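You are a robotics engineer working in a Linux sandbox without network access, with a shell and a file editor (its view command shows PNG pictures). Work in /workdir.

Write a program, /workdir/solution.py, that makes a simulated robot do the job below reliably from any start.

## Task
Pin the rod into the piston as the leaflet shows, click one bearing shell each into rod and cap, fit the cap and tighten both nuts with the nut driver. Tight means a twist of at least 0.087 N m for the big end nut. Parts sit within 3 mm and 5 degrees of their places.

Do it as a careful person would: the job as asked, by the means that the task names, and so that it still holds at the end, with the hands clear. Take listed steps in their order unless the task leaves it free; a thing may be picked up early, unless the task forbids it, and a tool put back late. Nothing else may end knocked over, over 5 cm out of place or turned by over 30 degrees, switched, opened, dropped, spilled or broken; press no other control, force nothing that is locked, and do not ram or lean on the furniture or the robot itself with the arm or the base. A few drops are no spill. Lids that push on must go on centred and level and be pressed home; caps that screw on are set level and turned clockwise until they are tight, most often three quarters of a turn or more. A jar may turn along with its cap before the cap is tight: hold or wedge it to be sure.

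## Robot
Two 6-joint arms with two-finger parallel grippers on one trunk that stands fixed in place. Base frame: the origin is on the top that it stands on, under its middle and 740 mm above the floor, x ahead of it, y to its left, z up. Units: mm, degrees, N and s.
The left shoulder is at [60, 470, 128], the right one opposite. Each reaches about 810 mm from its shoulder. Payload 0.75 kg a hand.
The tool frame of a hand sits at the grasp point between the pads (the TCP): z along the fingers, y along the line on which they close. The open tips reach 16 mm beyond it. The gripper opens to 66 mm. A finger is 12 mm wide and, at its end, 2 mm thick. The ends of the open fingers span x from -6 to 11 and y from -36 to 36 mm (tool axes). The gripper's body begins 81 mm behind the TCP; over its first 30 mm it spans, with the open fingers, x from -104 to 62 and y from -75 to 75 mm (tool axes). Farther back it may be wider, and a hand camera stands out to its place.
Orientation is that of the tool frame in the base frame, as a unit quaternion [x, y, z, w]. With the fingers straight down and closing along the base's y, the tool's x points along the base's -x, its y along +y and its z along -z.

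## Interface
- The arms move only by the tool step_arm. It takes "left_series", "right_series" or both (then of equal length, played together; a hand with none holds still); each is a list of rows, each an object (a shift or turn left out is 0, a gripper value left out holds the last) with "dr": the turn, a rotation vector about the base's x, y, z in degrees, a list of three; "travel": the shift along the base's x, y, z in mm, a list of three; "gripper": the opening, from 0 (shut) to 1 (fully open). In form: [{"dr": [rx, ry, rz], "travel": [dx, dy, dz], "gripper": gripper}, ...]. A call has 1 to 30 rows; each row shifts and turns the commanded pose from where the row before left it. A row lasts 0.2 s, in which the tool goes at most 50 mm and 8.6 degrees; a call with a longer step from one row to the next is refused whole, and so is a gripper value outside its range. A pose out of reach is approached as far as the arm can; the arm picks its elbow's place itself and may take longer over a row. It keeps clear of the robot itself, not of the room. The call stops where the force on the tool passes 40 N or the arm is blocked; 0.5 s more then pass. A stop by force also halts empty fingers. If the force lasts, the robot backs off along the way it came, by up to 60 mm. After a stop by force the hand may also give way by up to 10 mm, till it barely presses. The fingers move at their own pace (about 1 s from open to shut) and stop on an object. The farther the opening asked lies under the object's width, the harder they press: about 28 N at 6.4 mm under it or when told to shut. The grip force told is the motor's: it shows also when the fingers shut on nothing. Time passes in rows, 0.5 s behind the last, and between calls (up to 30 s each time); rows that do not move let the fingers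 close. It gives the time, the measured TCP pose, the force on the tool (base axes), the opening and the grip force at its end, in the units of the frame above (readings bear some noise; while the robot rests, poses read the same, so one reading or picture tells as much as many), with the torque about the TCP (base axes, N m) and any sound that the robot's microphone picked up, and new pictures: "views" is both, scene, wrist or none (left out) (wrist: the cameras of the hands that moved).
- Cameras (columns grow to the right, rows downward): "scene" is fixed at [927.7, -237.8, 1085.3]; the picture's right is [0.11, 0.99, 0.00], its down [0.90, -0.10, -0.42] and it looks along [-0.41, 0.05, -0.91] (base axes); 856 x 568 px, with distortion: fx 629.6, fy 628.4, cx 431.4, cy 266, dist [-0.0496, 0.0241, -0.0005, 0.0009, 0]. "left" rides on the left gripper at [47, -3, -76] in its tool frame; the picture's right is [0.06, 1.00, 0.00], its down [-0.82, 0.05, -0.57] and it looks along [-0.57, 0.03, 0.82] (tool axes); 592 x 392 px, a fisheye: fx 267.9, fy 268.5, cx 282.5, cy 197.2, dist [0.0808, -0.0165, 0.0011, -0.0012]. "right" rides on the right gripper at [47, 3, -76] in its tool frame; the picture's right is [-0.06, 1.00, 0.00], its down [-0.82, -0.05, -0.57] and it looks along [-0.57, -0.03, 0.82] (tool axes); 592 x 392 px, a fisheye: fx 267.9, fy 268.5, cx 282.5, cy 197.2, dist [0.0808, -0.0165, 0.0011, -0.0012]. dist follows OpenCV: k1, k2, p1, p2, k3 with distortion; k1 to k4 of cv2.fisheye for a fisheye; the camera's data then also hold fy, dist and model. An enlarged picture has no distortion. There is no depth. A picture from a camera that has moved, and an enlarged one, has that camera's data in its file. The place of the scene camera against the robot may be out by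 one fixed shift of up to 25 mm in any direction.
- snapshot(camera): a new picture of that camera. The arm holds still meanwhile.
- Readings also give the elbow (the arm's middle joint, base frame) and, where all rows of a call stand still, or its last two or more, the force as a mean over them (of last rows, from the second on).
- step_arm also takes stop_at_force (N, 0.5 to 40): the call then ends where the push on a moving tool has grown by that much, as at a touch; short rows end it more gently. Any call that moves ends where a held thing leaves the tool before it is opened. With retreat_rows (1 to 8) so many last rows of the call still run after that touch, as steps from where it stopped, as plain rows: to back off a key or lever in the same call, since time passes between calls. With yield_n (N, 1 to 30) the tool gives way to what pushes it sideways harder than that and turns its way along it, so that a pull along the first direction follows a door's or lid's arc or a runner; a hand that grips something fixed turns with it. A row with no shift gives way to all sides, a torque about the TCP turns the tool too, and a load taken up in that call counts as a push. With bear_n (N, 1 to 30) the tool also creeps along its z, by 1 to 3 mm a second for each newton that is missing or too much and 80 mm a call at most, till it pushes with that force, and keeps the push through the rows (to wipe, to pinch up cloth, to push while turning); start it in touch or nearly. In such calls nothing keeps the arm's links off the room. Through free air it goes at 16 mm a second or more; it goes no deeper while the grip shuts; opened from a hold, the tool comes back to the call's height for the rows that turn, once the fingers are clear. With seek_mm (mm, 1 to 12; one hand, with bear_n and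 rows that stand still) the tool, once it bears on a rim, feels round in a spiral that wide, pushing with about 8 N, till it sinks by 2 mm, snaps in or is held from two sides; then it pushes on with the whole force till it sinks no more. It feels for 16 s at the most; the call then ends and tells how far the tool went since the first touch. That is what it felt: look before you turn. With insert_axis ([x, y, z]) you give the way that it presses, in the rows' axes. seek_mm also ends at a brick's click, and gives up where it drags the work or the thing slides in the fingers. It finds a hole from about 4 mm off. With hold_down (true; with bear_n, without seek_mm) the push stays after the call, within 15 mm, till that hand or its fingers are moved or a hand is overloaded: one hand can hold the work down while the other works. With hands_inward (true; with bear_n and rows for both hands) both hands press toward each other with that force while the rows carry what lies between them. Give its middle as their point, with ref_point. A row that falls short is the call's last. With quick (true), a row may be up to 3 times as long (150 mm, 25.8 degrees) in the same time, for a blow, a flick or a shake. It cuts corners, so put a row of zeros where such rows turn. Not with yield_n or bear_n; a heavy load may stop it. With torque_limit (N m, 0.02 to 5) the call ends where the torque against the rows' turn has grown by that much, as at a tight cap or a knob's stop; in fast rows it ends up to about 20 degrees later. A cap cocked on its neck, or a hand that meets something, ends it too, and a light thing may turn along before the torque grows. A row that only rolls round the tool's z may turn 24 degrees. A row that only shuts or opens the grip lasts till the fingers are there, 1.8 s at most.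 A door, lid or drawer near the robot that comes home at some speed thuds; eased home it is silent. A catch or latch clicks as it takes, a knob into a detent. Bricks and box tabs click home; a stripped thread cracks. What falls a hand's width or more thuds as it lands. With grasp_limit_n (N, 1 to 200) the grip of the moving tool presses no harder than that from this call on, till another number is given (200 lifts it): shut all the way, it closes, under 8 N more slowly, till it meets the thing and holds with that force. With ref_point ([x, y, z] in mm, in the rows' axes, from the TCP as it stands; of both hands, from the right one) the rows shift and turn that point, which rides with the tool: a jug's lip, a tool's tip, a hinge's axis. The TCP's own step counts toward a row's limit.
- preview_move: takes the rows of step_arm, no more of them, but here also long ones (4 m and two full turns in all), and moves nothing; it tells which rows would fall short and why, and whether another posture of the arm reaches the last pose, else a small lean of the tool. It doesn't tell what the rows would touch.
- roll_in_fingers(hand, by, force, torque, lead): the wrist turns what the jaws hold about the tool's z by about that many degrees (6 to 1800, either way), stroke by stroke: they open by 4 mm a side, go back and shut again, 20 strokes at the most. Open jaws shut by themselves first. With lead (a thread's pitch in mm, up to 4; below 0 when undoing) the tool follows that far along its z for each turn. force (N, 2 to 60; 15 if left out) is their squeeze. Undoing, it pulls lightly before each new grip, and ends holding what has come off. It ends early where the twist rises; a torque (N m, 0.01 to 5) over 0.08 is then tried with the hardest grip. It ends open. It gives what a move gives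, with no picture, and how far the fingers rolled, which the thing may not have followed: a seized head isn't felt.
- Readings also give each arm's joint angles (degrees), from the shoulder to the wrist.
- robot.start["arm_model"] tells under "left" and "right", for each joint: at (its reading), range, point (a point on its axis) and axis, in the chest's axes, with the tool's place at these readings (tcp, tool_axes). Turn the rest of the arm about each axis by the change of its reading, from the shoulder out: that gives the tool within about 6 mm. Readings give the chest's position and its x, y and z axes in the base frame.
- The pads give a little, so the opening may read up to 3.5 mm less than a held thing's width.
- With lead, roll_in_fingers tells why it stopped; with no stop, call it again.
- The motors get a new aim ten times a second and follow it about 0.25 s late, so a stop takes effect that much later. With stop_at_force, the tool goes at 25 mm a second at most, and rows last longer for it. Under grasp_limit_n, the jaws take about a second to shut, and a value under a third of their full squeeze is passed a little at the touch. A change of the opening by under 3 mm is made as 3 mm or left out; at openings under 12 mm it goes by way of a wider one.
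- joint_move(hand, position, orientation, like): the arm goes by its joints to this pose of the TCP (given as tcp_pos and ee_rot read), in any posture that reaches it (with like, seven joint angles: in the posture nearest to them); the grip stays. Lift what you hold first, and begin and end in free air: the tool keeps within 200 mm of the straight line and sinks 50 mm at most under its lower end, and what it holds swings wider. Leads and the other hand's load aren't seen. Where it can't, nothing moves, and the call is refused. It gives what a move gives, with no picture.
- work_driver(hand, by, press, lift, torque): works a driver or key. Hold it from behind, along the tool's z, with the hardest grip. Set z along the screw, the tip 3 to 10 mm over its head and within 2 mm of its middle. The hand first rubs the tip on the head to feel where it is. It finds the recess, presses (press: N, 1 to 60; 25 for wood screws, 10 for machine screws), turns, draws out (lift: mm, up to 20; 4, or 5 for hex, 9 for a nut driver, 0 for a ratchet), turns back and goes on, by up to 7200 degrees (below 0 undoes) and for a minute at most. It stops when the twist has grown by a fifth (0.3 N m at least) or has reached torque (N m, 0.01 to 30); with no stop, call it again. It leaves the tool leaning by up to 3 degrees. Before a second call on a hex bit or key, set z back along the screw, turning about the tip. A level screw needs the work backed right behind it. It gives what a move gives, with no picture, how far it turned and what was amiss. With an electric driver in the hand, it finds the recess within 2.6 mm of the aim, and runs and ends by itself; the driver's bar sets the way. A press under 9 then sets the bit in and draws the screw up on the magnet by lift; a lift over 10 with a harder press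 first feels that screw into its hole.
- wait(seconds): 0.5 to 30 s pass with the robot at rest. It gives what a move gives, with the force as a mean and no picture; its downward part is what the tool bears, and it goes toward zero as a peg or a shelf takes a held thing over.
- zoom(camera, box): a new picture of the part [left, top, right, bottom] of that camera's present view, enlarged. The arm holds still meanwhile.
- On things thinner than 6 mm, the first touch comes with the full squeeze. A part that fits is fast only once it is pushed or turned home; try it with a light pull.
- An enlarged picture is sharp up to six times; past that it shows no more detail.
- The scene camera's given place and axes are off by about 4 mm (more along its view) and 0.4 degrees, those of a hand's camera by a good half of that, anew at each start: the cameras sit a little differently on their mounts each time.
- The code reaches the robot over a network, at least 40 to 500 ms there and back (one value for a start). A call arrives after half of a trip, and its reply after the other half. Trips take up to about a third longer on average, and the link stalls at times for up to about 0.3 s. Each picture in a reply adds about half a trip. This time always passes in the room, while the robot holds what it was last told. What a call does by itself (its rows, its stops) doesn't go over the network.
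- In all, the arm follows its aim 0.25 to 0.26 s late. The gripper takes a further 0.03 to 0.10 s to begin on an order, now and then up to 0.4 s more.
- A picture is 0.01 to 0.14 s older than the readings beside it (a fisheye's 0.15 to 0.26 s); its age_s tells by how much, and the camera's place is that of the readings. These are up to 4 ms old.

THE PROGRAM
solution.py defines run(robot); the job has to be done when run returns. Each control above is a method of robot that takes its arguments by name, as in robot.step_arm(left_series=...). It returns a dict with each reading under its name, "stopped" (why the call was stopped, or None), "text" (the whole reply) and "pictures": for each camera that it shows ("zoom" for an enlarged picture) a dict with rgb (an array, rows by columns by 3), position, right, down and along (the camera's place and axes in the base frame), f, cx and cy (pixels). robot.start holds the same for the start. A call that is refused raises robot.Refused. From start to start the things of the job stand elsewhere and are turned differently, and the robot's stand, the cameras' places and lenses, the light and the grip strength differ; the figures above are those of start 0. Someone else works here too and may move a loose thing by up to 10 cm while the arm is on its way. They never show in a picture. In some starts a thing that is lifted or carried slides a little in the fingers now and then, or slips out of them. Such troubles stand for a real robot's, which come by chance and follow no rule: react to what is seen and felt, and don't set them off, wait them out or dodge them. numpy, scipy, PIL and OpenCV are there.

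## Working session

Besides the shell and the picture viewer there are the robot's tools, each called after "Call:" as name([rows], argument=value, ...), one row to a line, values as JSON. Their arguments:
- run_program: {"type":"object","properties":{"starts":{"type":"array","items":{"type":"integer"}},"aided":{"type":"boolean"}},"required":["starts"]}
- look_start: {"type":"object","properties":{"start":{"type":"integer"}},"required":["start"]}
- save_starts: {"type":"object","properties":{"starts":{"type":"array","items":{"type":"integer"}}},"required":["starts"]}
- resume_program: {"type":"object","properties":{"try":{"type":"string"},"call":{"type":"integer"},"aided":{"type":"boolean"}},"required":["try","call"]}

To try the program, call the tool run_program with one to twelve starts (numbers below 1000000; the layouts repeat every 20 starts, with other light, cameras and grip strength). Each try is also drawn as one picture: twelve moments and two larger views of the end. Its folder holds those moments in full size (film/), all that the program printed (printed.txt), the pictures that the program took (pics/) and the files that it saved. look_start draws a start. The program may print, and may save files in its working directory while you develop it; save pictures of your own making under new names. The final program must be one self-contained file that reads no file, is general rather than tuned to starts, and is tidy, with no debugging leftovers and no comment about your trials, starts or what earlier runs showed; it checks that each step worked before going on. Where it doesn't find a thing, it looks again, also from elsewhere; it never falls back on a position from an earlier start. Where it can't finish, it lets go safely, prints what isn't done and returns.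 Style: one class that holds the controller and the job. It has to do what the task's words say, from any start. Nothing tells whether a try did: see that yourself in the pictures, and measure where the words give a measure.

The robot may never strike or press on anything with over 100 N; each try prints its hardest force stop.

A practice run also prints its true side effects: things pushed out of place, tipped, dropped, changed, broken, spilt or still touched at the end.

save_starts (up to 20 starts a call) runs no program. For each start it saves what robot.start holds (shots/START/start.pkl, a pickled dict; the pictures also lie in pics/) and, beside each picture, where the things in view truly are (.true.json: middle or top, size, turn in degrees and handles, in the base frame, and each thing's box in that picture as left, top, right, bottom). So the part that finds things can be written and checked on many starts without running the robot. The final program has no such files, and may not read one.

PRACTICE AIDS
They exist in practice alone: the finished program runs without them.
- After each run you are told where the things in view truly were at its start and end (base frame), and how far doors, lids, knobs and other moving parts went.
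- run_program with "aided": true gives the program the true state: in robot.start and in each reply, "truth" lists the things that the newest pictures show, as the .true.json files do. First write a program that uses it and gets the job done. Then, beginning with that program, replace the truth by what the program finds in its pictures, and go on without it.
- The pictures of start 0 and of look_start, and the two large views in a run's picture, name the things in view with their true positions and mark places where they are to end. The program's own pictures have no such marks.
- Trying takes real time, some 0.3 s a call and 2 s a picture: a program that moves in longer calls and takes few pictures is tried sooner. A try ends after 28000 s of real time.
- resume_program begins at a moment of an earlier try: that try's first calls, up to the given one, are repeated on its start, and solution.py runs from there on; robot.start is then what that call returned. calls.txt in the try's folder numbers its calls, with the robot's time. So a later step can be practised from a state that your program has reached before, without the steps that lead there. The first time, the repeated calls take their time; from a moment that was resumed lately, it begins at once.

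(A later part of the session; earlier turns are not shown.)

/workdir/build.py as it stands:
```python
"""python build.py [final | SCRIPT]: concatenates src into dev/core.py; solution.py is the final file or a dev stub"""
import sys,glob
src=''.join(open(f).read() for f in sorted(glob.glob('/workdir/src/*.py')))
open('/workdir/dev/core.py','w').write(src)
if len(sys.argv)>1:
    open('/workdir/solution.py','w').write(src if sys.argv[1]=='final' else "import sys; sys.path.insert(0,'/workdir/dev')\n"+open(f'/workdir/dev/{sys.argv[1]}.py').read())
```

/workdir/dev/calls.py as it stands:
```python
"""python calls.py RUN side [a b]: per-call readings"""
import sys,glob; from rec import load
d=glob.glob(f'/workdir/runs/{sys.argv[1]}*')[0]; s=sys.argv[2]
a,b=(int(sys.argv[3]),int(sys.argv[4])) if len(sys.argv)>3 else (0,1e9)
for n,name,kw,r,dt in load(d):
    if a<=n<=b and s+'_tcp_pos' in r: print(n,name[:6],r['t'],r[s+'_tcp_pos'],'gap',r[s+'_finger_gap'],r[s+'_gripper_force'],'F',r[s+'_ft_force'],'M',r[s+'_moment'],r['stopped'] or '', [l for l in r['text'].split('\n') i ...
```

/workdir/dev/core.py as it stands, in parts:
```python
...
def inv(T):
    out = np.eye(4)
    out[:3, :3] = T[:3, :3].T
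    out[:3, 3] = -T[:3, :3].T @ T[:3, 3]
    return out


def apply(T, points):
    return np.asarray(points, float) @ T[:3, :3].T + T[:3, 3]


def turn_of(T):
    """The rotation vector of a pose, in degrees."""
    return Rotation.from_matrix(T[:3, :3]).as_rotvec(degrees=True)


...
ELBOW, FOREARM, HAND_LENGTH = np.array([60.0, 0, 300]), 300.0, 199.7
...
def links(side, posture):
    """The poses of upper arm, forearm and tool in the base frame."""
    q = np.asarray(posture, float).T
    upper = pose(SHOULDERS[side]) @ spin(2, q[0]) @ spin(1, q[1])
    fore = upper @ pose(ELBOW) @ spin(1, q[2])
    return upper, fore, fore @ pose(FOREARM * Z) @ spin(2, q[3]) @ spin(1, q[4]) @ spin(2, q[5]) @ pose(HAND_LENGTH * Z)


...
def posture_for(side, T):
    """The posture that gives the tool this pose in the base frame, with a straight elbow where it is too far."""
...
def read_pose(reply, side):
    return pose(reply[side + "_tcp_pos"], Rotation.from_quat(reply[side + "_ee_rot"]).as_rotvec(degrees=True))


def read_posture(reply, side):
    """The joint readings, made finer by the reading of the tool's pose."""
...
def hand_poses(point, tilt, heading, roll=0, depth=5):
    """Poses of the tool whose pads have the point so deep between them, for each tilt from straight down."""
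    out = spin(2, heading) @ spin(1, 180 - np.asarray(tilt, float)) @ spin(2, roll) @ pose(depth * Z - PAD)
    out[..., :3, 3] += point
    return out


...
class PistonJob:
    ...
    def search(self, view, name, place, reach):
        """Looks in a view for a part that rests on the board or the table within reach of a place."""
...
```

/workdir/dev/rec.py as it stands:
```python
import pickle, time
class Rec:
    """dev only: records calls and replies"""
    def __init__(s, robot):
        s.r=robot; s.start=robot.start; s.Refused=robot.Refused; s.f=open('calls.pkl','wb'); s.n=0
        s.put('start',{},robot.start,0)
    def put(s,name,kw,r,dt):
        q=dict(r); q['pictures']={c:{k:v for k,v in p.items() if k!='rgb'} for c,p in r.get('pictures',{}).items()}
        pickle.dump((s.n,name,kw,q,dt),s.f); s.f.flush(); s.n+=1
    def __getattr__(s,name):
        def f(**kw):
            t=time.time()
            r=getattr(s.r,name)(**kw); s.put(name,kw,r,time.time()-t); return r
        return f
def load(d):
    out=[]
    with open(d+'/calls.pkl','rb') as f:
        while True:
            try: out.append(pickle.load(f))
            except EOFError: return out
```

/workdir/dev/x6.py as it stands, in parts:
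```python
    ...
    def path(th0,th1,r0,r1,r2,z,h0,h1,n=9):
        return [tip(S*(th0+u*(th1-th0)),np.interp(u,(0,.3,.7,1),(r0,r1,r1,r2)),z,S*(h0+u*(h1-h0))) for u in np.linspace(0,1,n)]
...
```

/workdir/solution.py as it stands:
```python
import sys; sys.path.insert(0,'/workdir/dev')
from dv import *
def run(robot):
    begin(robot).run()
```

```bash
cd /workdir; python dev/calls.py 057_start56 right 63 98 | cut -c1-260; cat /tmp/p17.py; cat dev/dry.py
```

```text
63 joint_ 94.7 [322.2, -124.7, 100.3] gap 12.4 0.0 F [4.9, 5.4, -3.5] M [-0.09, -0.07, -0.22]  []
64 step_a 99.9 [279.2, -35.8, 155.6] gap 12.4 0.0 F [-4.2, -8.9, -3.0] M [0.22, -0.05, -0.05]  []
65 step_a 103.4 [278.7, -41.6, 97.2] gap 12.4 0.0 F [-1.5, -11.3, -1.1] M [0.19, 0.1, 0.11]  []
66 wait 104.7 [278.7, -41.5, 97.3] gap 12.4 0.1 F [-2.0, -8.8, -0.2] M [0.14, 0.12, 0.08]  []
68 step_a 106.9 [292.8, -54.5, 77.8] gap 12.4 0.0 F [1.5, 7.1, 0.4] M [-0.16, 0.12, -0.14]  []
69 wait 108.2 [292.9, -54.4, 77.4] gap 12.4 0.1 F [2.0, 6.1, 1.5] M [-0.13, 0.07, -0.17]  []
71 step_a 110.5 [293.0, -53.9, 78.1] gap 12.4 0.0 F [-2.2, -8.4, -1.3] M [0.02, -0.1, 0.05]  []
72 step_a 111.9 [294.1, -51.6, 78.6] gap 12.4 0.0 F [0.3, -1.2, 1.2] M [-0.16, 0.12, -0.14]  []
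73 step_a 113.3 [293.2, -51.2, 78.5] gap 12.4 0.1 F [0.2, -1.2, -0.5] M [0.04, -0.09, 0.03]  []
74 step_a 114.7 [293.6, -51.2, 78.8] gap 12.4 0.1 F [-1.1, -3.7, 0.3] M [-0.09, 0.08, -0.11]  []
75 step_a 116.0 [292.0, -50.2, 78.7] gap 12.4 0.0 F [-1.4, -7.5, 0.4] M [0.18, 0.06, 0.07]  []
76 step_a 117.5 [292.5, -50.0, 79.2] gap 12.4 0.2 F [-1.8, -3.1, 0.3] M [-0.14, 0.08, -0.15]  []
77 step_a 118.9 [290.9, -49.0, 79.3] gap 12.4 0.1 F [-1.0, -8.1, 0.0] M [0.08, -0.09, 0.1]  []
78 step_a 120.4 [291.5, -48.6, 79.5] gap 12.4 0.0 F [-1.8, -2.8, 1.6] M [-0.17, 0.11, -0.17]  []
79 step_a 121.7 [290.2, -47.9, 79.2] gap 12.4 0.1 F [-0.8, -1.5, 0.8] M [0.01, 0.04, 0.0]  []
80 step_a 123.1 [290.6, -47.2, 79.6] gap 12.4 0.1 F [1.2, 3.5, 1.9] M [-0.16, 0.12, -0.16]  []
81 step_a 124.5 [292.9, -47.1, 79.0] gap 12.4 0.2 F [0.2, 2.4, 2.9] M [-0.2, 0.14, -0.12]  []
82 step_a 126.0 [293.7, -46.0, 76.0] gap 12.4 0.2 F [0.1, 7.2, 4.2] M [-0.2, 0.04, -0.15]  []
83 step_a 127.4 [293.8, -46.2, 75.9] gap 12.1 0.0 F [-1.0, -0.3, 2.3] M [0.12, -0.06, 0.11]  []
84 step_a 128.8 [293.8, -46.1, 75.9] gap 12.1 0.0 F [-1.9, 1.2, 3.2] M [-0.03, -0.05, 0.01]  []
85 step_a 130.2 [293.8, -46.2, 75.9] gap 12.1 0.1 F [-0.7, -1.1, 1.9] M [0.15, -0.08, 0.14]  []
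86 step_a 131.6 [293.9, -46.1, 75.9] gap 12.4 0.0 F [-0.6, 3.1, 3.0] M [-0.17, 0.12, -0.18]  []
87 step_a 133.0 [293.9, -46.2, 75.8] gap 12.4 0.2 F [-0.4, -1.7, 1.9] M [0.05, -0.07, 0.03]  []
88 step_a 134.4 [293.6, -45.4, 75.1] gap 12.4 0.0 F [0.2, 6.5, 3.2] M [-0.15, 0.07, -0.11]  []
89 step_a 135.7 [293.0, -47.0, 75.0] gap 12.4 0.0 F [-1.1, -8.2, 0.5] M [0.16, -0.05, 0.15]  []
90 step_a 137.1 [293.0, -46.8, 74.9] gap 12.4 0.1 F [-1.4, -2.6, 2.0] M [-0.2, -0.06, -0.11]  []
91 step_a 138.3 [293.5, -46.7, 75.1] gap 0.0 23.9 F [-1.3, -4.6, 0.9] M [-0.11, 0.13, -0.11]  []
92 joint_ 139.3 [308.6, -49.5, 91.8] gap 0.0 23.3 F [0.8, 0.6, -4.7] M [0.22, 0.1, 0.08]  []
93 joint_ 140.2 [309.0, -48.7, 94.8] gap 0.0 23.2 F [2.4, 8.6, -2.3] M [-0.19, -0.03, -0.09]  []
94 joint_ 141.2 [310.0, -48.4, 96.0] gap 0.0 23.5 F [-1.4, -6.6, -0.7] M [0.05, 0.12, -0.03]  []
95 joint_ 142.2 [311.2, -47.8, 98.5] gap 0.0 23.3 F [-0.6, -3.3, 0.4] M [-0.13, 0.1, -0.16]  []
96 step_a 144.2 [311.2, -47.4, 98.3] gap 12.1 0.1 F [0.6, 3.3, -0.3] M [-0.17, -0.07, -0.08]  []
97 step_a 145.5 [310.3, -47.3, 100.0] gap 12.1 0.0 F [2.0, 6.6, 1.2] M [-0.16, 0.07, -0.14] stopped in row 2 (right hand): the arm was blocked (arm near the robot's body); the commanded pose is now the measured one []
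98 step_a 150.6 [305.4, -362.3, 346.5] gap 12.1 0.0 F [5.0, 3.6, 4.4] M [0.04, -0.21, -0.06]  []
import sys; sys.path.insert(0,'/workdir/dev')
from dry import *
import core
core.JOINT_RANGE[1,1]=67; core.JOINT_RANGE[2,0]=27
def cp(point,gap,a):
    out = spin(2, a[:,0]) @ spin(1, 180-a[:,1]) @ spin(0, a[:,2]) @ spin(2, 180*(a[:,3]>0))
    R=out[:,:3,:3]
    low=np.abs(R[:,2,0])*4.9+np.abs(R[:,2,1])*(gap/2+0.4)
    c=PAD-np.sign(R[:,2,0])[:,None]*X*np.clip(a[:,4:5],0,4)-1.5*Z
    out[:, :3, 3] = point - np.einsum("nij,nj->ni", R, c)
    z=apply(out,PAD) if 0 else (R@PAD+out[:,:3,3])[:,2]
    out[:,2,3]+=point[2]+2.4-(z-low)
    return out
dice=np.random.default_rng(0)
for k,n in ((7,'nut 1'),(11,'nut 2'),(15,'nut 2'),(16,'nut 1'),(16,'nut 2')):
  J=dry(k); stage(J,6); p=J.where(n)[:3,3]; print('LAYOUT',k,n,p)
  for smax in (0,12,24):
    for side in SIDES:
        gap=16
        a=dice.uniform((0,0,-smax,-1,0),(360,65,smax,1,4),(40000,5))
        a=a[joint_room(J.posture(side,cp(p,gap,a)))>-3][:2500]
        if not len(a): continue
        for sd in (6,3,1.5,0):
            a[:,2]=a[:,2].clip(-smax,smax)
            T=cp(p,gap,a); c=J.strain(side,T,gap,[n],limit=300)
            a=a[np.argsort(c)[:15]]
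            if sd: a=np.r_[a,(a[:,None]+dice.normal(0,sd,(15,40,5))*[1,1,1,0,0.3]).reshape(-1,5)]
        T=cp(p,gap,a)[0]
        if c.min()<200: print('  ',smax,side,'%.1f'%c.min(),a[0].round(),why(J,side,T,gap,n),'| up',why(J,side,pose(15*Z)@T,gap,n),'| back',why(J,side,backed(T,30),gap,n))
"""kinematic dry run of the whole job"""
from off import *
import json,sys
class Dry(Dev):
    quiet=True
    def log(s,*a):
        l=' '.join(map(str,a)); s.lines.append(l)
        if not s.quiet: print(l,flush=True)
    def at(s,side,q):
        if joint_room(q)<0: s.log('WARN range',side,q)
        s.note_posture(side,np.array(q)); return dict(stopped=None)
    def follow(s,side,corners,step,gaps={},**o):
        c=np.array([s.arms[side].posture,*corners]); s.length+=np.linalg.norm(np.diff(c,axis=0)*LEVERS,axis=1).sum()
        if np.abs(np.diff(c,axis=0)).max()>40: s.log('WARN jump')
        if gaps.get(0) is not None: s.arms[side].gap=gaps[0]
        return s.at(side,corners[-1])
    def move(s,side,goal,push=None): return s.at(side,s.posture(side,goal))
    def play(s,side,commands,*a,**o): return s.at(side,commands[-1]+sag(commands[-1]))
    def bear(s,*a,**o): pass
    def pause(s): pass
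    def follow_board(s): pass
    def find_leaflet(s,v): pass
    def view(s,*a): pass
    def look(s,*a,**o): return True
    def save(s,t): pass
    def locate(s,name): s.lost.discard(name)
    def prepare(s): pass
    def fingers(s,side,gap):
        a=s.arms[side]; a.gap=a.grip.width-1.5 if gap==0 and a.grip else gap; return a.gap
    def settle(s,side,goal,*a,**o): s.move(side,goal); return 0
    def press_shell(s,name,host): super().press_shell(name,host); return True
    def stroke(s,*a): return 30
    def look_at_stud(s,cameras,end,names,*a):
        if names==['driver'] and s.things['driver'].parent=='rod' and s.height('driver')<24.85:
            s.things['driver'].pose=s.things['driver'].pose@screwed(-min(40,(24.85-s.height('driver'))*360))
        return True
    def offset(s,*a): return PistonJob.offset(s,*a)
    def rod_offset(s): return PistonJob.rod_offset(s)
    def advance(s,*a,**o): return PistonJob.advance(s,*a,**o)
def dry(k,quiet=True):
    J=layout(k); J.__class__=Dry; del J.log; J.lines=[]; J.length=0; J.quiet=quiet
    tr=json.load(open(glob.glob(f'/workdir/shots/{k}/pics/*scene.true.json')[0]))['things']
    P=[(apply(inv(BOARD[k]),t['centre']),t['yaw']) for t in tr if t['name']=='big end nut']
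    yaw=turn_of(BOARD[k])[2]
    for (p,y),n in zip(P,NUTS): J.put(n,pose((*p[:2],ground_at(p)),(0,0,y-yaw)),spread(1,1))
    return J
if __name__=='__main__':
    a,b=map(int,sys.argv[1].split('-')); import io,contextlib
    for k in (map(int,sys.argv[2].split(',')) if len(sys.argv)>2 else range(20)):
        J=dry(k,len(sys.argv)<4); t=time.time()
        if a>1: J.things['piston'].pose=spin(2,180)
        if a>2: J.things['rod'].pose=pose(166*Z)
        if a>4: J.put('pin',pose(46*Z),spread(1,1),'piston')
        if a>5: J.put('shell 2',np.eye(4),spread(1,1),'rod')
        if a>6: J.put('shell 1',np.eye(4),spread(1,1),'cap')
        if a>7: J.put('cap',spin(0,180),spread(1,1),'rod')
        J.done=a; J.stop_at=b+1
        with contextlib.redirect_stdout(io.StringIO() if J.quiet else sys.stdout): J.run()
        print(k,'done' if J.done>b else f'FAILED {J.done}',f'{time.time()-t:.0f}s len {J.length/1000:.1f}',' | '.join(' '.join(l.split()[1:l.split().index(next(w for w in l.split()[1:] if '.' in w))+1]) for l in J.lines if l.startswith('choose')),*{l[:110] for l in J.lines if l.startswith(('WARN','TROUBLE'))},flush=True)
```

```bash
cd /workdir; ls runs/057_start56 | grep -v look_ | head -30; ls runs/057_start56/film | head -20; grep -v "^\[[0-9]* t[0-9]*\]       " runs/057_start56/log.txt | sed -n 1,70p | cut -c1-220
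```

```text
calls.pkl
calls.txt
ck_s1.pkl
film
film.png
log.txt
moves.pkl
pics
printed.txt
solution.py
00_0s.png
01_32s.png
02_55s.png
03_90s.png
04_132s.png
05_152s.png
06_214s.png
07_246s.png
08_323s.png
09_422s.png
10_428s.png
11_494s.png
[0 t0] === STEP 0 finding the parts
[2 t6] travel left tilt 10 head -70 x [-0.33  0.93 -0.17] at [231. 311. 334.] 0.0s
[3 t8] travel right tilt 10 head -21 x [-0.92  0.35 -0.17] at [-276. -190.  335.] 0.0s
[4 t12] travel left tilt 15 head -99 x [ 0.16  0.95 -0.26] at [  2. 191. 283.] 0.0s
[6 t13] look left ok piston:0.87/20 pin:0.47/8 shell 2:0.67/8 shell 1:0.81/13 board:0.92/482 cap:0.89/67 rod:0.90/38 0.2s
[7 t15] travel left tilt 16 head -75 x [ 0.28  0.93 -0.23] at [-18. 175. 255.] 0.0s
[9 t16] look left ok piston:0.89/24 pin:0.58/11 shell 2:0.50/8 shell 1:0.77/10 board:0.94/522 cap:0.92/84 rod:0.88/44 0.0s
[10 t18] travel left tilt 14 head -134 x [ 0.22  0.95 -0.22] at [ 24. 145. 230.] 0.0s
[12 t19] look left ok piston:0.93/40 pin:0.62/15 shell 2:0.50/2 shell 1:0.76/13 board:0.89/517 cap:0.95/90 rod:0.78/51 0.0s
[13 t21] travel left tilt 15 head -98 x [ 0.14  0.96 -0.25] at [ -7. 147. 213.] 0.0s
[15 t22] look left ok piston:0.89/25 pin:0.60/9 shell 2:0.71/5 shell 1:0.89/16 board:0.93/527 cap:0.90/65 rod:0.82/47 0.0s
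[16 t26] travel left tilt 8 head -66 x [-0.37  0.92 -0.13] at [215. 305. 333.] 0.0s
[17 t28] travel right tilt 15 head 12 x [-0.95 -0.2  -0.25] at [-151.  -88.  281.] 0.0s
[19 t30] look right ok piston:0.83/110 pin:0.87/13 shell 2:0.88/30 shell 1:0.81/21 board:0.86/597 cap:0.81/48 rod:0.81/133 0.2s
[20 t32] travel right tilt 16 head 34 x [-0.97 -0.07 -0.23] at [-128.  -98.  256.] 0.0s
[22 t33] look right ok piston:0.82/126 pin:0.88/21 driver:0.85/28 shell 2:0.85/33 shell 1:0.67/4 board:0.87/618 cap:0.71/47 rod:0.83/157 0.1s
[23 t35] travel right tilt 15 head -23 x [-0.97 -0.13 -0.22] at [-116.  -49.  232.] 0.0s
[25 t36] look right ok piston:0.81/156 pin:0.66/21 driver:1.00/1 shell 2:0.89/16 shell 1:0.86/24 board:0.88/651 cap:0.78/66 rod:0.82/157 0.1s
[26 t38] travel right tilt 16 head -1 x [-0.96 -0.01 -0.27] at [-110.  -63.  211.] 0.0s
[28 t39] look right ok piston:0.78/167 pin:0.64/23 driver:0.70/28 shell 2:1.00/17 shell 1:0.83/5 board:0.88/626 cap:0.84/75 rod:0.81/144 0.1s
[29 t42] travel right tilt 12 head -28 x [-0.93  0.31 -0.2 ] at [-291. -196.  339.] 0.0s
[30 t42] checkpoint s1
[30 t42] === STEP 1 turning the piston's open side to the robot
[30 t42] choose piston rs 17.7 4.2 tilt 56 head -29 x [-0.49  0.27 -0.83] at [-25. -24.  72.] 0.1s
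[31 t50] travel right tilt 56 head -29 x [-0.49  0.27 -0.83] at [-53.  -8.  92.] 0.2s
[33 t51] look right ok piston:0.76/462 board:0.88/180 0.2s
[36 t54] look right ok piston:0.76/442 board:0.87/150 0.1s
[38 t56] settle right 0.79 in 2
[40 t58] settle right 0.69 in 1
[41 t59] fingers right 0 -> 4.0 force 33.0
[51 t69] look right ok piston:0.70/401 board:0.88/210 1.0s
[53 t83] travel right tilt 56 head 40 x [-0.43 -0.36 -0.83] at [-96. -16.  99.] 0.4s
[55 t84] look right FAIL piston:0.25/145 board:0.82/58 0.6s
[57 t84] look scene ok board:0.95/1168 0.0s
[57 t84] follow_board [ 0.45 -0.25  0.    0.    0.   -0.01]
[58 t84] rediscover piston True [-6.34 -0.99 -8.84 -1.25  4.75  1.03] 1.7s
[58 t84] look right ok piston:0.70/402 board:0.70/112 0.7s
[59 t90] advance piston to [-112.36   12.76    7.  ] short 0.4 off [-0.68 -0.37  0.41 -0.03  0.17  0.01]
[60 t92] advance piston to [-112.36   12.76   -1.  ] short 1.7 off [ 0.53 -0.38  1.71 -0.22 -0.2   0.17]
[62 t94] fingers right 12 -> 12.4 force 0.1
[63 t95] choose piston rd 16.1 4.2 tilt 52 head -78 x [-0.13  0.6  -0.79] at [-82.  29.  72.] 0.0s
[65 t103] travel right tilt 39 head -77 x [-0.38  0.68 -0.62] at [-85.  53.  99.] 0.6s
[67 t105] look right ok piston:0.75/563 board:0.85/87 0.5s
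[70 t108] look right ok piston:0.74/517 board:0.87/73 0.5s
[80 t123] settle right 6.37 in 10
[90 t137] settle right 10.39 in 9
[91 t138] fingers right 0 -> 0.0 force 23.9
[92 t139] TROUBLE Unfinished('the piston slipped out of the fingers') miss_thing:1127 < take_in:1122 < take_in:18 < command:1487 < move:1500
[96 t144] fingers right 12 -> 12.1 force 0.1
[97 t146] STOP stopped in row 2 (right hand): the arm was blocked (arm near the robot's body); the commanded pose is now the measured one
[98 t151] travel right tilt 11 head -24 x [-0.91  0.36 -0.19] at [-295. -201.  349.] 0.2s
[100 t151] look scene ok board:0.95/1223 0.0s
[100 t151] follow_board [ 0.01 -0.    0.    0.   -0.    0.  ]
[102 t156] travel right tilt 15 head 25 x [-0.91 -0.34 -0.25] at [-157.  -17.  158.] 0.0s
[105 t158] rediscover piston False  3.5s
[105 t158] inspect piston [-97.  -3.  58.]
[106 t164] travel right tilt 15 head 22 x [-0.91 -0.32 -0.26] at [-172.  -34.  160.] 0.0s
[108 t165] rediscover piston True [ 15.47  11.31 -22.02  -5.93  -3.63  -9.99] 0.5s
[108 t165] located piston [-112.74   11.56    0.02    0.     -0.05   71.23]
[108 t165] choose piston rd 15.8 4.2 tilt 52 head -80 x [-0.11  0.61 -0.79] at [-82.  26.  72.] 0.1s
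[109 t172] travel right tilt 43 head -79 x [-0.39  0.64 -0.66] at [-92.  40. 114.] 0.3s
[111 t173] look right ok piston:0.80/525 board:0.84/233 0.3s
[114 t176] look right ok piston:0.79/482 board:0.86/204 0.0s
[124 t191] settle right 20.34 in 10
[134 t205] settle right 16.52 in 9
[135 t206] fingers right 0 -> 0.0 force 24.1
[136 t208] TROUBLE Unfinished('the piston slipped out of the fingers') miss_thing:1127 < take_in:1122 < take_in:18 < play:1441 < command:1493
[140 t212] fingers right 12 -> 12.1 force 0.0
[142 t219] travel right tilt 10 head -33 x [-0.92  0.34 -0.18] at [-299. -206.  335.] 0.0s
[144 t219] look scene ok board:0.95/1199 0.0s
```

```bash
cd /workdir; cat > /tmp/q1.py <<'E'
import sys; sys.path.insert(0,'/workdir/dev')
from off import *
from rec import load
C=load('/workdir/runs/057_start56')
for n,name,kw,r,dt in C:
    if n in (64,65,68,71,82,91,97) :
        q=read_posture(r,'right'); u,f,t=links('right',q)
        print(n,name,q.round(1),'elbow',f[:3,3].round(),'wrist',apply(f,300*Z).round(),'tcp',t[:3,3].round(),'z',t[:3,2].round(2),'x',t[:3,0].round(2))
        print('   ',r['text'][:400].replace('\n',' | '))
E
python /tmp/q1.py
```

```text
64 step_arm [60.5 14.4 86.8  7.6 61.7 28.5] elbow [ 125. -354.  404.] wrist [270. -98. 345.] tcp [279. -36. 156.] z [ 0.04  0.31 -0.95] x [-0.87 -0.46 -0.19]
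    t: 99.9 | left_tcp_pos: [302.7, 356.7, 334.8] | left_ee_rot: [0.216, 0.973, -0.016, 0.083] | left_ft_force: [0.3, -0.4, 0.1] | left_moment: [-0.02, -0.01, 0.0] | left_finger_gap: 66.0 | left_gripper_force: 0.1 | left_joint angles: [25.2, -20.2, 0.0, 90.4, -0.3, 100.2, 0.0] | left_elbow: [16.8, 490.1, 430.0] | right_tcp_pos: [279.2, -35.8, 155.6] | right_ee_rot: [-0.25, 0.955, 0.148, 0.062] | right_ft_force: [-4.2, -8.9
65 step_arm [ 76.8  36.   69.7 -35.1  90.7 102.6] elbow [ 112. -251.  335.] wrist [178.  30. 254.] tcp [279. -42.  97.] z [ 0.51 -0.36 -0.78] x [-0.76  0.24 -0.6 ]
    t: 103.4 | left_tcp_pos: [302.6, 356.7, 334.8] | left_ee_rot: [0.216, 0.973, -0.016, 0.083] | left_ft_force: [0.5, -0.5, 0.3] | left_moment: [0.01, 0.0, 0.01] | left_finger_gap: 66.0 | left_gripper_force: 0.0 | left_joint angles: [25.2, -20.2, 0.0, 90.4, -0.3, 100.2, 0.0] | left_elbow: [16.8, 490.1, 430.0] | right_tcp_pos: [278.7, -41.6, 97.2] | right_ee_rot: [0.173, 0.929, -0.138, 0.298] | right_ft_force: [-1.5, -11.3
68 step_arm [ 74.9  36.1  73.7 -35.7  87.2 103.5] elbow [ 119. -253.  335.] wrist [192.  20. 233.] tcp [293. -54.  78.] z [ 0.5  -0.37 -0.78] x [-0.76  0.24 -0.6 ]
    t: 106.9 | left_tcp_pos: [302.6, 356.7, 334.8] | left_ee_rot: [0.216, 0.973, -0.016, 0.083] | left_ft_force: [0.3, -0.1, -0.3] | left_moment: [0.02, 0.02, 0.0] | left_finger_gap: 66.0 | left_gripper_force: 0.1 | left_joint angles: [25.2, -20.2, 0.0, 90.4, -0.3, 100.2, 0.0] | left_elbow: [16.8, 490.1, 430.0] | right_tcp_pos: [292.8, -54.5, 77.8] | right_ee_rot: [0.174, 0.927, -0.145, 0.299] | right_ft_force: [1.5, 7.1, 
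71 step_arm [ 74.9  36.1  73.7 -35.7  87.  103.5] elbow [ 119. -253.  335.] wrist [192.  20. 234.] tcp [293. -54.  78.] z [ 0.5  -0.37 -0.78] x [-0.76  0.24 -0.6 ]
    t: 110.5 | left_tcp_pos: [302.6, 356.7, 334.9] | left_ee_rot: [0.216, 0.973, -0.016, 0.083] | left_ft_force: [0.9, 0.5, 0.6] | left_moment: [0.01, 0.02, 0.02] | left_finger_gap: 66.0 | left_gripper_force: 0.0 | left_joint angles: [25.2, -20.2, 0.0, 90.4, -0.3, 100.2, 0.0] | left_elbow: [16.8, 490.1, 430.0] | right_tcp_pos: [293.0, -53.9, 78.1] | right_ee_rot: [0.174, 0.927, -0.142, 0.299] | right_ft_force: [-2.2, -8.4,
82 step_arm [ 75.7  36.2  74.3 -37.6  84.7 104.9] elbow [ 116. -252.  335.] wrist [186.  21. 230.] tcp [294. -46.  76.] z [ 0.54 -0.33 -0.77] x [-0.75  0.23 -0.62]
    t: 126.0 | left_tcp_pos: [302.6, 356.8, 334.9] | left_ee_rot: [0.216, 0.973, -0.016, 0.083] | left_ft_force: [-0.3, -0.7, -0.7] | left_moment: [-0.03, -0.03, -0.01] | left_finger_gap: 66.0 | left_gripper_force: 0.0 | left_joint angles: [25.2, -20.2, 0.0, 90.4, -0.3, 100.2, 0.0] | left_elbow: [16.8, 490.1, 430.0] | right_tcp_pos: [293.7, -46.0, 76.0] | right_ee_rot: [0.168, 0.926, -0.123, 0.315] | right_ft_force: [0.1, 
91 step_arm [ 75.8  36.3  74.4 -38.   84.9 105.3] elbow [ 115. -251.  334.] wrist [184.  21. 228.] tcp [294. -47.  75.] z [ 0.55 -0.34 -0.77] x [-0.74  0.23 -0.63]
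    t: 138.3 | left_tcp_pos: [302.6, 356.8, 335.0] | left_ee_rot: [0.216, 0.973, -0.016, 0.083] | left_ft_force: [0.1, -0.8, 0.3] | left_mean force: [-0.04, -0.19, 0.25] | left_moment: [-0.04, 0.02, 0.01] | left_finger_gap: 66.0 | left_gripper_force: 0.1 | left_joint angles: [25.2, -20.2, 0.0, 90.4, -0.3, 100.2, 0.0] | left_elbow: [16.8, 490.1, 430.0] | right_tcp_pos: [293.5, -46.7, 75.1] | right_ee_rot: [0.168, 0.924, -0.
97 step_arm [ 74.2  35.3  71.4 -39.   87.  105.4] elbow [ 121. -256.  338.] wrist [199.  20. 251.] tcp [310. -47. 100.] z [ 0.56 -0.34 -0.76] x [-0.71  0.29 -0.65]
    t: 145.5 | left_tcp_pos: [302.7, 356.8, 335.4] | left_ee_rot: [0.216, 0.973, -0.016, 0.083] | left_ft_force: [-0.4, 0.5, 0.8] | left_moment: [0.05, -0.01, 0.02] | left_finger_gap: 66.0 | left_gripper_force: 0.1 | left_joint angles: [25.2, -20.2, 0.0, 90.3, -0.3, 100.3, 0.0] | left_elbow: [16.8, 490.1, 430.0] | right_tcp_pos: [310.3, -47.3, 100.0] | right_ee_rot: [0.197, 0.917, -0.114, 0.328] | right_ft_force: [2.0, 6.6
```

View /workdir/runs/057_start56/film/04_132s.png

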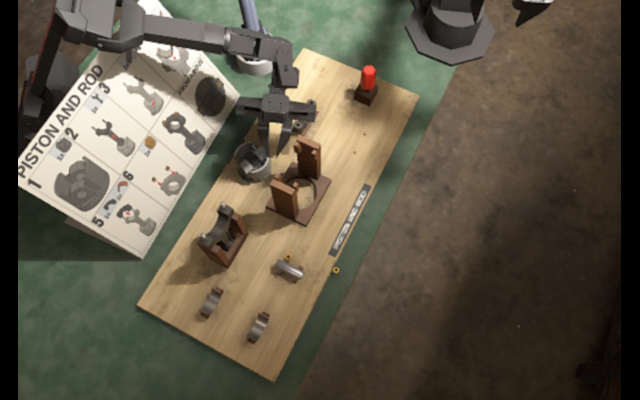

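```bash
cd /workdir; cat > dev/x_body.py <<'E'
from dv import *
def run(robot):
    out=open('body.txt','w')
    for side in ('right',):
        T0=read_pose(robot.start,side)
        for z in (170,250,350,450):
          for az in (-60,-25,0,20):
            u=np.array([np.cos(np.radians(az)),np.sin(np.radians(az)),0])
            Ts=[]
            for r in range(260,60,-10):
                T=hand_poses((0,0,0),40,0); T[:3,3]=u*r+z*Z+HAND_LENGTH*T[:3,2]; Ts.append(T)
            rows=[]; P=T0
            for T in Ts:
                rows.append({'travel':(T[:3,3]-P[:3,3]).tolist(),'dr':turn_of(T@inv(P)).tolist()}); P=T
            try: r=robot.preview_move(**{side+'_series':rows}); t=r['text']
            except robot.Refused as e: t='REFUSED '+str(e)
            print(side,z,az,t.replace('\n',' | '),file=out,flush=True)
E
python build.py x_body
```

```text
(no output)
```

Call:
run_program(starts=[16])

```text
start 16: the program ran to its end; ended at 1 s after 16 calls; force stops 0; side effects: none; picture: runs/058_start16/film.png
truly, at the start (base frame, mm): forged piston rod middle [435.0, -173.0, 100.0], turned 135.0 degrees; wrist pin middle [520.0, -74.0, 35.0], turned 135.0 degrees; big end cap middle [209.0, 53.0, 34.0], turned 135.0 degrees; bearing shell middle [605.0, -159.0, 35.0], turned 135.0 degrees; bearing shell middle [534.0, -230.0, 35.0], turned 135.0 degrees; big end nut middle [492.0, -69.0, 20.0], turned 151.0 degrees; big end nut middle [542.0, 12.0, 5.0], turned -102.0 degrees; slipper piston middle [371.0, -11.0, 41.0], turned 135.0 degrees; piston leaflet middle [187.0, -276.0, 133.0], turned 139.0 degrees; piston parts board middle [357.0, -25.0, 81.0], turned 135.0 degrees; stubby nut driver middle [187.0, 202.0, 64.0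], turned 135.0 degrees
truly, at the end (base frame, mm): forged piston rod middle [435.0, -173.0, 100.0], turned 135.0 degrees; wrist pin middle [520.0, -74.0, 35.0], turned 135.0 degrees; big end cap middle [209.0, 53.0, 34.0], turned 135.0 degrees; bearing shell middle [605.0, -159.0, 35.0], turned 135.0 degrees; bearing shell middle [534.0, -230.0, 35.0], turned 135.0 degrees; big end nut middle [492.0, -69.0, 20.0], turned 151.0 degrees; big end nut middle [542.0, 12.0, 5.0], turned -102.0 degrees; slipper piston middle [371.0, -11.0, 41.0], turned 135.0 degrees; piston leaflet middle [187.0, -276.0, 133.0], turned 139.0 degrees; piston parts board middle [357.0, -25.0, 81.0], turned 135.0 degrees; stubby nut driver middle [187.0, 202.0, 64.0], turned 135.0 degrees
```

```bash
cd /workdir; cut -c1-700 runs/058_start16/body.txt
```

```text
right 170 -60 right hand would fall short: row 3, 4, 5, 6, 7, 8, 9, 10, 11, 12, 13, 14, 15, 16, 17, 18, 19, 20 (row 3: the arm would meet the robot's body; short by 4.0 mm and 0.0 degrees; no clear posture reaches the last pose from here)
right 170 -25 right hand would fall short: row 11, 12, 13, 14, 15, 16, 17, 18, 19, 20 (row 11: the arm would meet the robot's body; short by 12.0 mm and 0.0 degrees; no clear posture reaches the last pose from here)
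right 170 0 right hand would fall short: row 11, 12, 13, 14, 15, 16, 17, 18, 19, 20 (row 11: the arm would meet the robot's body; short by 13.0 mm and 0.0 degrees; no clear posture reaches the last pose from here)
right 170 20 right hand would fall short: row 8, 9, 10, 11, 12, 13, 14, 15, 16, 17, 18, 19, 20 (row 8: the arm would meet the robot's body; short by 11.0 mm and 0.0 degrees; no clear posture reaches the last pose from here)
right 250 -60 right hand would fall short: row 3, 4, 5, 6, 7, 8, 9, 10, 11, 12, 13, 14, 15, 16, 17, 18, 19, 20 (row 3: the arm would meet the robot's body; short by 4.0 mm and 0.0 degrees; no clear posture reaches the last pose from here)
right 250 -25 right hand would fall short: row 11, 12, 13, 14, 15, 16, 17, 18, 19, 20 (row 11: the arm would meet the robot's body; short by 12.0 mm and 0.0 degrees; no clear posture reaches the last pose from here)
right 250 0 right hand would fall short: row 11, 12, 13, 14, 15, 16, 17, 18, 19, 20 (row 11: the arm would meet the robot's body; short by 13.0 mm and 0.0 degrees; no clear posture reaches the last pose from here)
right 250 20 right hand would fall short: row 1, 2, 3, 4, 5, 6, 7, 8, 9, 10, 11, 12, 13, 14, 15, 16, 17, 18, 19, 20 (row 1: the arm would meet the other arm; short by 152.0 mm and 18.0 degrees; no clear posture reaches the last pose from here)
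right 350 -60 right hand would fall short: row 3, 4, 5, 6, 7, 8, 9, 10, 11, 12, 13, 14, 15, 16, 17, 18, 19, 20 (row 3: the arm would meet the robot's body; short by 4.0 mm and 0.0 degrees; no clear posture reaches the last pose from here)
right 350 -25 right hand would fall short: row 11, 12, 13, 14, 15, 16, 17, 18, 19, 20 (row 11: the arm would meet the robot's body; short by 12.0 mm and 0.0 degrees; no clear posture reaches the last pose from here)
right 350 0 right hand would fall short: row 1, 2, 3, 11, 12, 13, 14, 15, 16, 17, 18, 19, 20 (row 1: the arm would meet the other arm; short by 53.0 mm and 10.0 degrees; no clear posture reaches the last pose from here)
right 350 20 right hand would fall short: row 1, 2, 3, 4, 5, 6, 7, 8, 9, 10, 11, 12, 13, 14, 15, 16, 17, 18, 19, 20 (row 1: the arm would meet the other arm; short by 130.0 mm and 18.0 degrees; no clear posture reaches the last pose from here)
right 450 -60 right hand would fall short: row 3, 4, 5, 6, 7, 8, 9, 10, 11, 12, 13, 14, 15, 16, 17, 18, 19, 20 (row 3: the arm would meet the robot's body; short by 4.0 mm and 0.0 degrees; no clear posture reaches the last pose from here)
right 450 -25 right hand would fall short: row 11, 12, 13, 14, 15, 16, 17, 18, 19, 20 (row 11: the arm would meet the robot's body; short by 12.0 mm and 0.0 degrees; no clear posture reaches the last pose from here)
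right 450 0 right hand would fall short: row 1, 2, 3, 4, 5, 6, 7, 8, 9, 10, 11, 12, 13, 14, 15, 16, 17, 18, 19, 20 (row 1: the arm would meet the other arm; short by 64.0 mm and 11.0 degrees; no clear posture reaches the last pose from here)
right 450 20 right hand would fall short: row 1, 2, 3, 4, 5, 6, 7, 8, 9, 10, 11, 12, 13, 14, 15, 16, 17, 18, 19, 20 (row 1: the arm would meet the other arm; short by 143.0 mm and 18.0 degrees; no clear posture reaches the last pose from here)
```

```bash
cd /workdir; cat > dev/x_body.py <<'E'
from dv import *
import re
def run(robot):
    out=open('body.txt','w')
    robot.step_arm(left_series=[{'travel':[0,40,10]}]*12)
    side='right'; T0=read_pose(robot.start,side)
    for tilt,head,roll in ((40,0,0),(0,60,0),(50,-40,0)):
        for y in (-330,-260,-200,-150,-100,-50,0,40,80,130):
            Ts=[]; xs=[330]+list(range(270,20,-9))
            for x in xs:
                T=hand_poses((0,0,0),tilt,head,roll); T[:3,3]=np.array([x,y,280])+HAND_LENGTH*T[:3,2]; Ts.append(T)
            rows=[]; P=T0
            for T in Ts:
                rows.append({'travel':(T[:3,3]-P[:3,3]).tolist(),'dr':turn_of(T@inv(P)).tolist()}); P=T
            try: r=robot.preview_move(**{side+'_series':rows}); t=r['text']
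            except robot.Refused as e: t='REFUSED '+str(e)
            m=re.search(r'\(row (\d+): (.*?); short by ([\d.]+)',t)
            if m:
                k=int(m[1])-1; T=Ts[k].copy(); T[0,3]+=float(m[3]); q=posture_for(side,T)
                print(tilt,head,'y',y,'x',xs[k]+float(m[3]),m[2][-25:],q.round(),'elbow',links(side,q)[1][:3,3].round(),file=out,flush=True)
            else: print(tilt,head,y,t[:100],file=out)
E
python build.py x_body
```

```text
(no output)
```

Call:
run_program(starts=[16])

```text
start 16: the program ran to its end; ended at 5 s after 31 calls; force stops 0; side effects: none; picture: runs/059_start16/film.png
truly, at the start (base frame, mm): forged piston rod middle [435.0, -173.0, 100.0], turned 135.0 degrees; wrist pin middle [520.0, -74.0, 35.0], turned 135.0 degrees; big end cap middle [209.0, 53.0, 34.0], turned 135.0 degrees; bearing shell middle [605.0, -159.0, 35.0], turned 135.0 degrees; bearing shell middle [534.0, -230.0, 35.0], turned 135.0 degrees; big end nut middle [492.0, -69.0, 20.0], turned 151.0 degrees; big end nut middle [542.0, 12.0, 5.0], turned -102.0 degrees; slipper piston middle [371.0, -11.0, 41.0], turned 135.0 degrees; piston leaflet middle [187.0, -276.0, 133.0], turned 139.0 degrees; piston parts board middle [357.0, -25.0, 81.0], turned 135.0 degrees; stubby nut driver middle [187.0, 202.0, 64.0], turned 135.0 degrees
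truly, at the end (base frame, mm): forged piston rod middle [435.0, -173.0, 100.0], turned 135.0 degrees; wrist pin middle [520.0, -74.0, 35.0], turned 135.0 degrees; big end cap middle [209.0, 53.0, 34.0], turned 135.0 degrees; bearing shell middle [605.0, -159.0, 35.0], turned 135.0 degrees; bearing shell middle [534.0, -230.0, 35.0], turned 135.0 degrees; big end nut middle [492.0, -69.0, 20.0], turned 151.0 degrees; big end nut middle [542.0, 12.0, 5.0], turned -102.0 degrees; piston leaflet middle [187.0, -276.0, 133.0], turned 139.0 degrees; piston parts board middle [357.0, -25.0, 81.0], turned 135.0 degrees; slipper piston middle [371.0, -11.0, 41.0], turned 135.0 degrees
```

```bash
cd /workdir; cut -c1-200 runs/059_start16/body.txt
```

```text
40 0 y -330 x 95.0 uld meet the robot's body [ 76. -36. 151. -45.  62.  97.] elbow [  29. -594.  406.]
40 0 y -260 x 111.0 uld meet the robot's body [ 76. -19. 140. -47.  59. 101.] elbow [  50. -512.  431.]
40 0 y -200 x 125.0 uld meet the robot's body [ 76.  -8. 128. -47.  59. 102.] elbow [  65. -451.  433.]
40 0 y -150 x 137.0 uld meet the robot's body [ 76.   1. 118. -46.  60. 101.] elbow [  76. -405.  426.]
40 0 y -100 x 148.0 uld meet the robot's body [ 77.  10. 106. -45.  62.  98.] elbow [  86. -362.  413.]
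40 0 y -50 x 161.0 uld meet the robot's body [ 76.  19.  93. -44.  65.  95.] elbow [  96. -320.  392.]
40 0 y 0 x 172.0 uld meet the robot's body [ 77.  28.  78. -42.  69.  91.] elbow [ 105. -280.  364.]
40 0 y 40 x 182.0 uld meet the robot's body [ 77.  37.  63. -41.  74.  86.] elbow [ 113. -247.  331.]
40 0 y 80 x 369.0 the arm is stretched [ 61.  65.  11. -34.  83.  59.] elbow [ 206. -211.  200.]
40 0 y 130 x 437.0 the arm is stretched [ 58.  67.  11. -34.  80.  57.] elbow [ 219. -217.  192.]
0 60 y -330 x 91.0 uld meet the robot's body [ 78. -36. 151.  -0.  65.  18.] elbow [  32. -596.  405.]
0 60 y -260 x 108.0 uld meet the robot's body [ 77. -20. 140.  -0.  60.  17.] elbow [  50. -513.  431.]
0 60 y -200 x 121.0 uld meet the robot's body [ 77.  -8. 128.  -0.  59.  17.] elbow [  64. -452.  433.]
0 60 y -150 x 134.0 uld meet the robot's body [ 77.   1. 118.  -0.  61.  17.] elbow [  75. -405.  427.]
0 60 y -100 x 146.0 uld meet the robot's body [ 77.  10. 106.  -0.  64.  17.] elbow [  85. -362.  413.]
0 60 y -50 x 156.0 uld meet the robot's body [77. 19. 93. -0. 68. 17.] elbow [  94. -321.  393.]
0 60 y 0 x 168.0 uld meet the robot's body [77. 28. 78. -0. 74. 17.] elbow [ 104. -281.  364.]
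0 60 y 40 x 178.0 uld meet the robot's body [77. 37. 63. -0. 80. 17.] elbow [ 111. -248.  332.]
0 60 y 80 x 370.0 the arm is stretched [ 61.  65.  11.  -0. 104.   1.] elbow [ 206. -211.  200.]
0 60 y 130 x 437.0 the arm is stretched [ 58.  67.  11.   0. 102.  -2.] elbow [ 219. -217.  192.]
50 -40 y -330 x 96.0 uld meet the robot's body [ 76. -36. 151. -44.  92. 125.] elbow [  28. -594.  406.]
50 -40 y -260 x 112.0 uld meet the robot's body [ 76. -19. 140. -43.  88. 129.] elbow [  50. -512.  431.]
50 -40 y -200 x 127.0 uld meet the robot's body [ 76.  -8. 128. -44.  88. 129.] elbow [  65. -450.  433.]
50 -40 y -150 x 138.0 uld meet the robot's body [ 76.   1. 118. -43.  89. 129.] elbow [  76. -404.  426.]
50 -40 y -100 x 149.0 uld meet the robot's body [ 76.  10. 106. -43.  91. 127.] elbow [  86. -362.  413.]
50 -40 y -50 x 162.0 uld meet the robot's body [ 76.  19.  93. -44.  94. 124.] elbow [  96. -320.  392.]
50 -40 y 0 x 173.0 uld meet the robot's body [ 76.  28.  78. -44.  99. 120.] elbow [ 106. -280.  364.]
50 -40 y 40 x 182.0 uld meet the robot's body [ 77.  37.  63. -45. 103. 115.] elbow [ 113. -247.  331.]
50 -40 y 80 x 355.0 the arm is stretched [ 62.  65.  11. -52. 108.  87.] elbow [ 201. -208.  200.]
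50 -40 y 130 x 401.0 the arm is stretched [ 60.  66.  11. -52. 106.  87.] elbow [ 208. -210.  194.]
```

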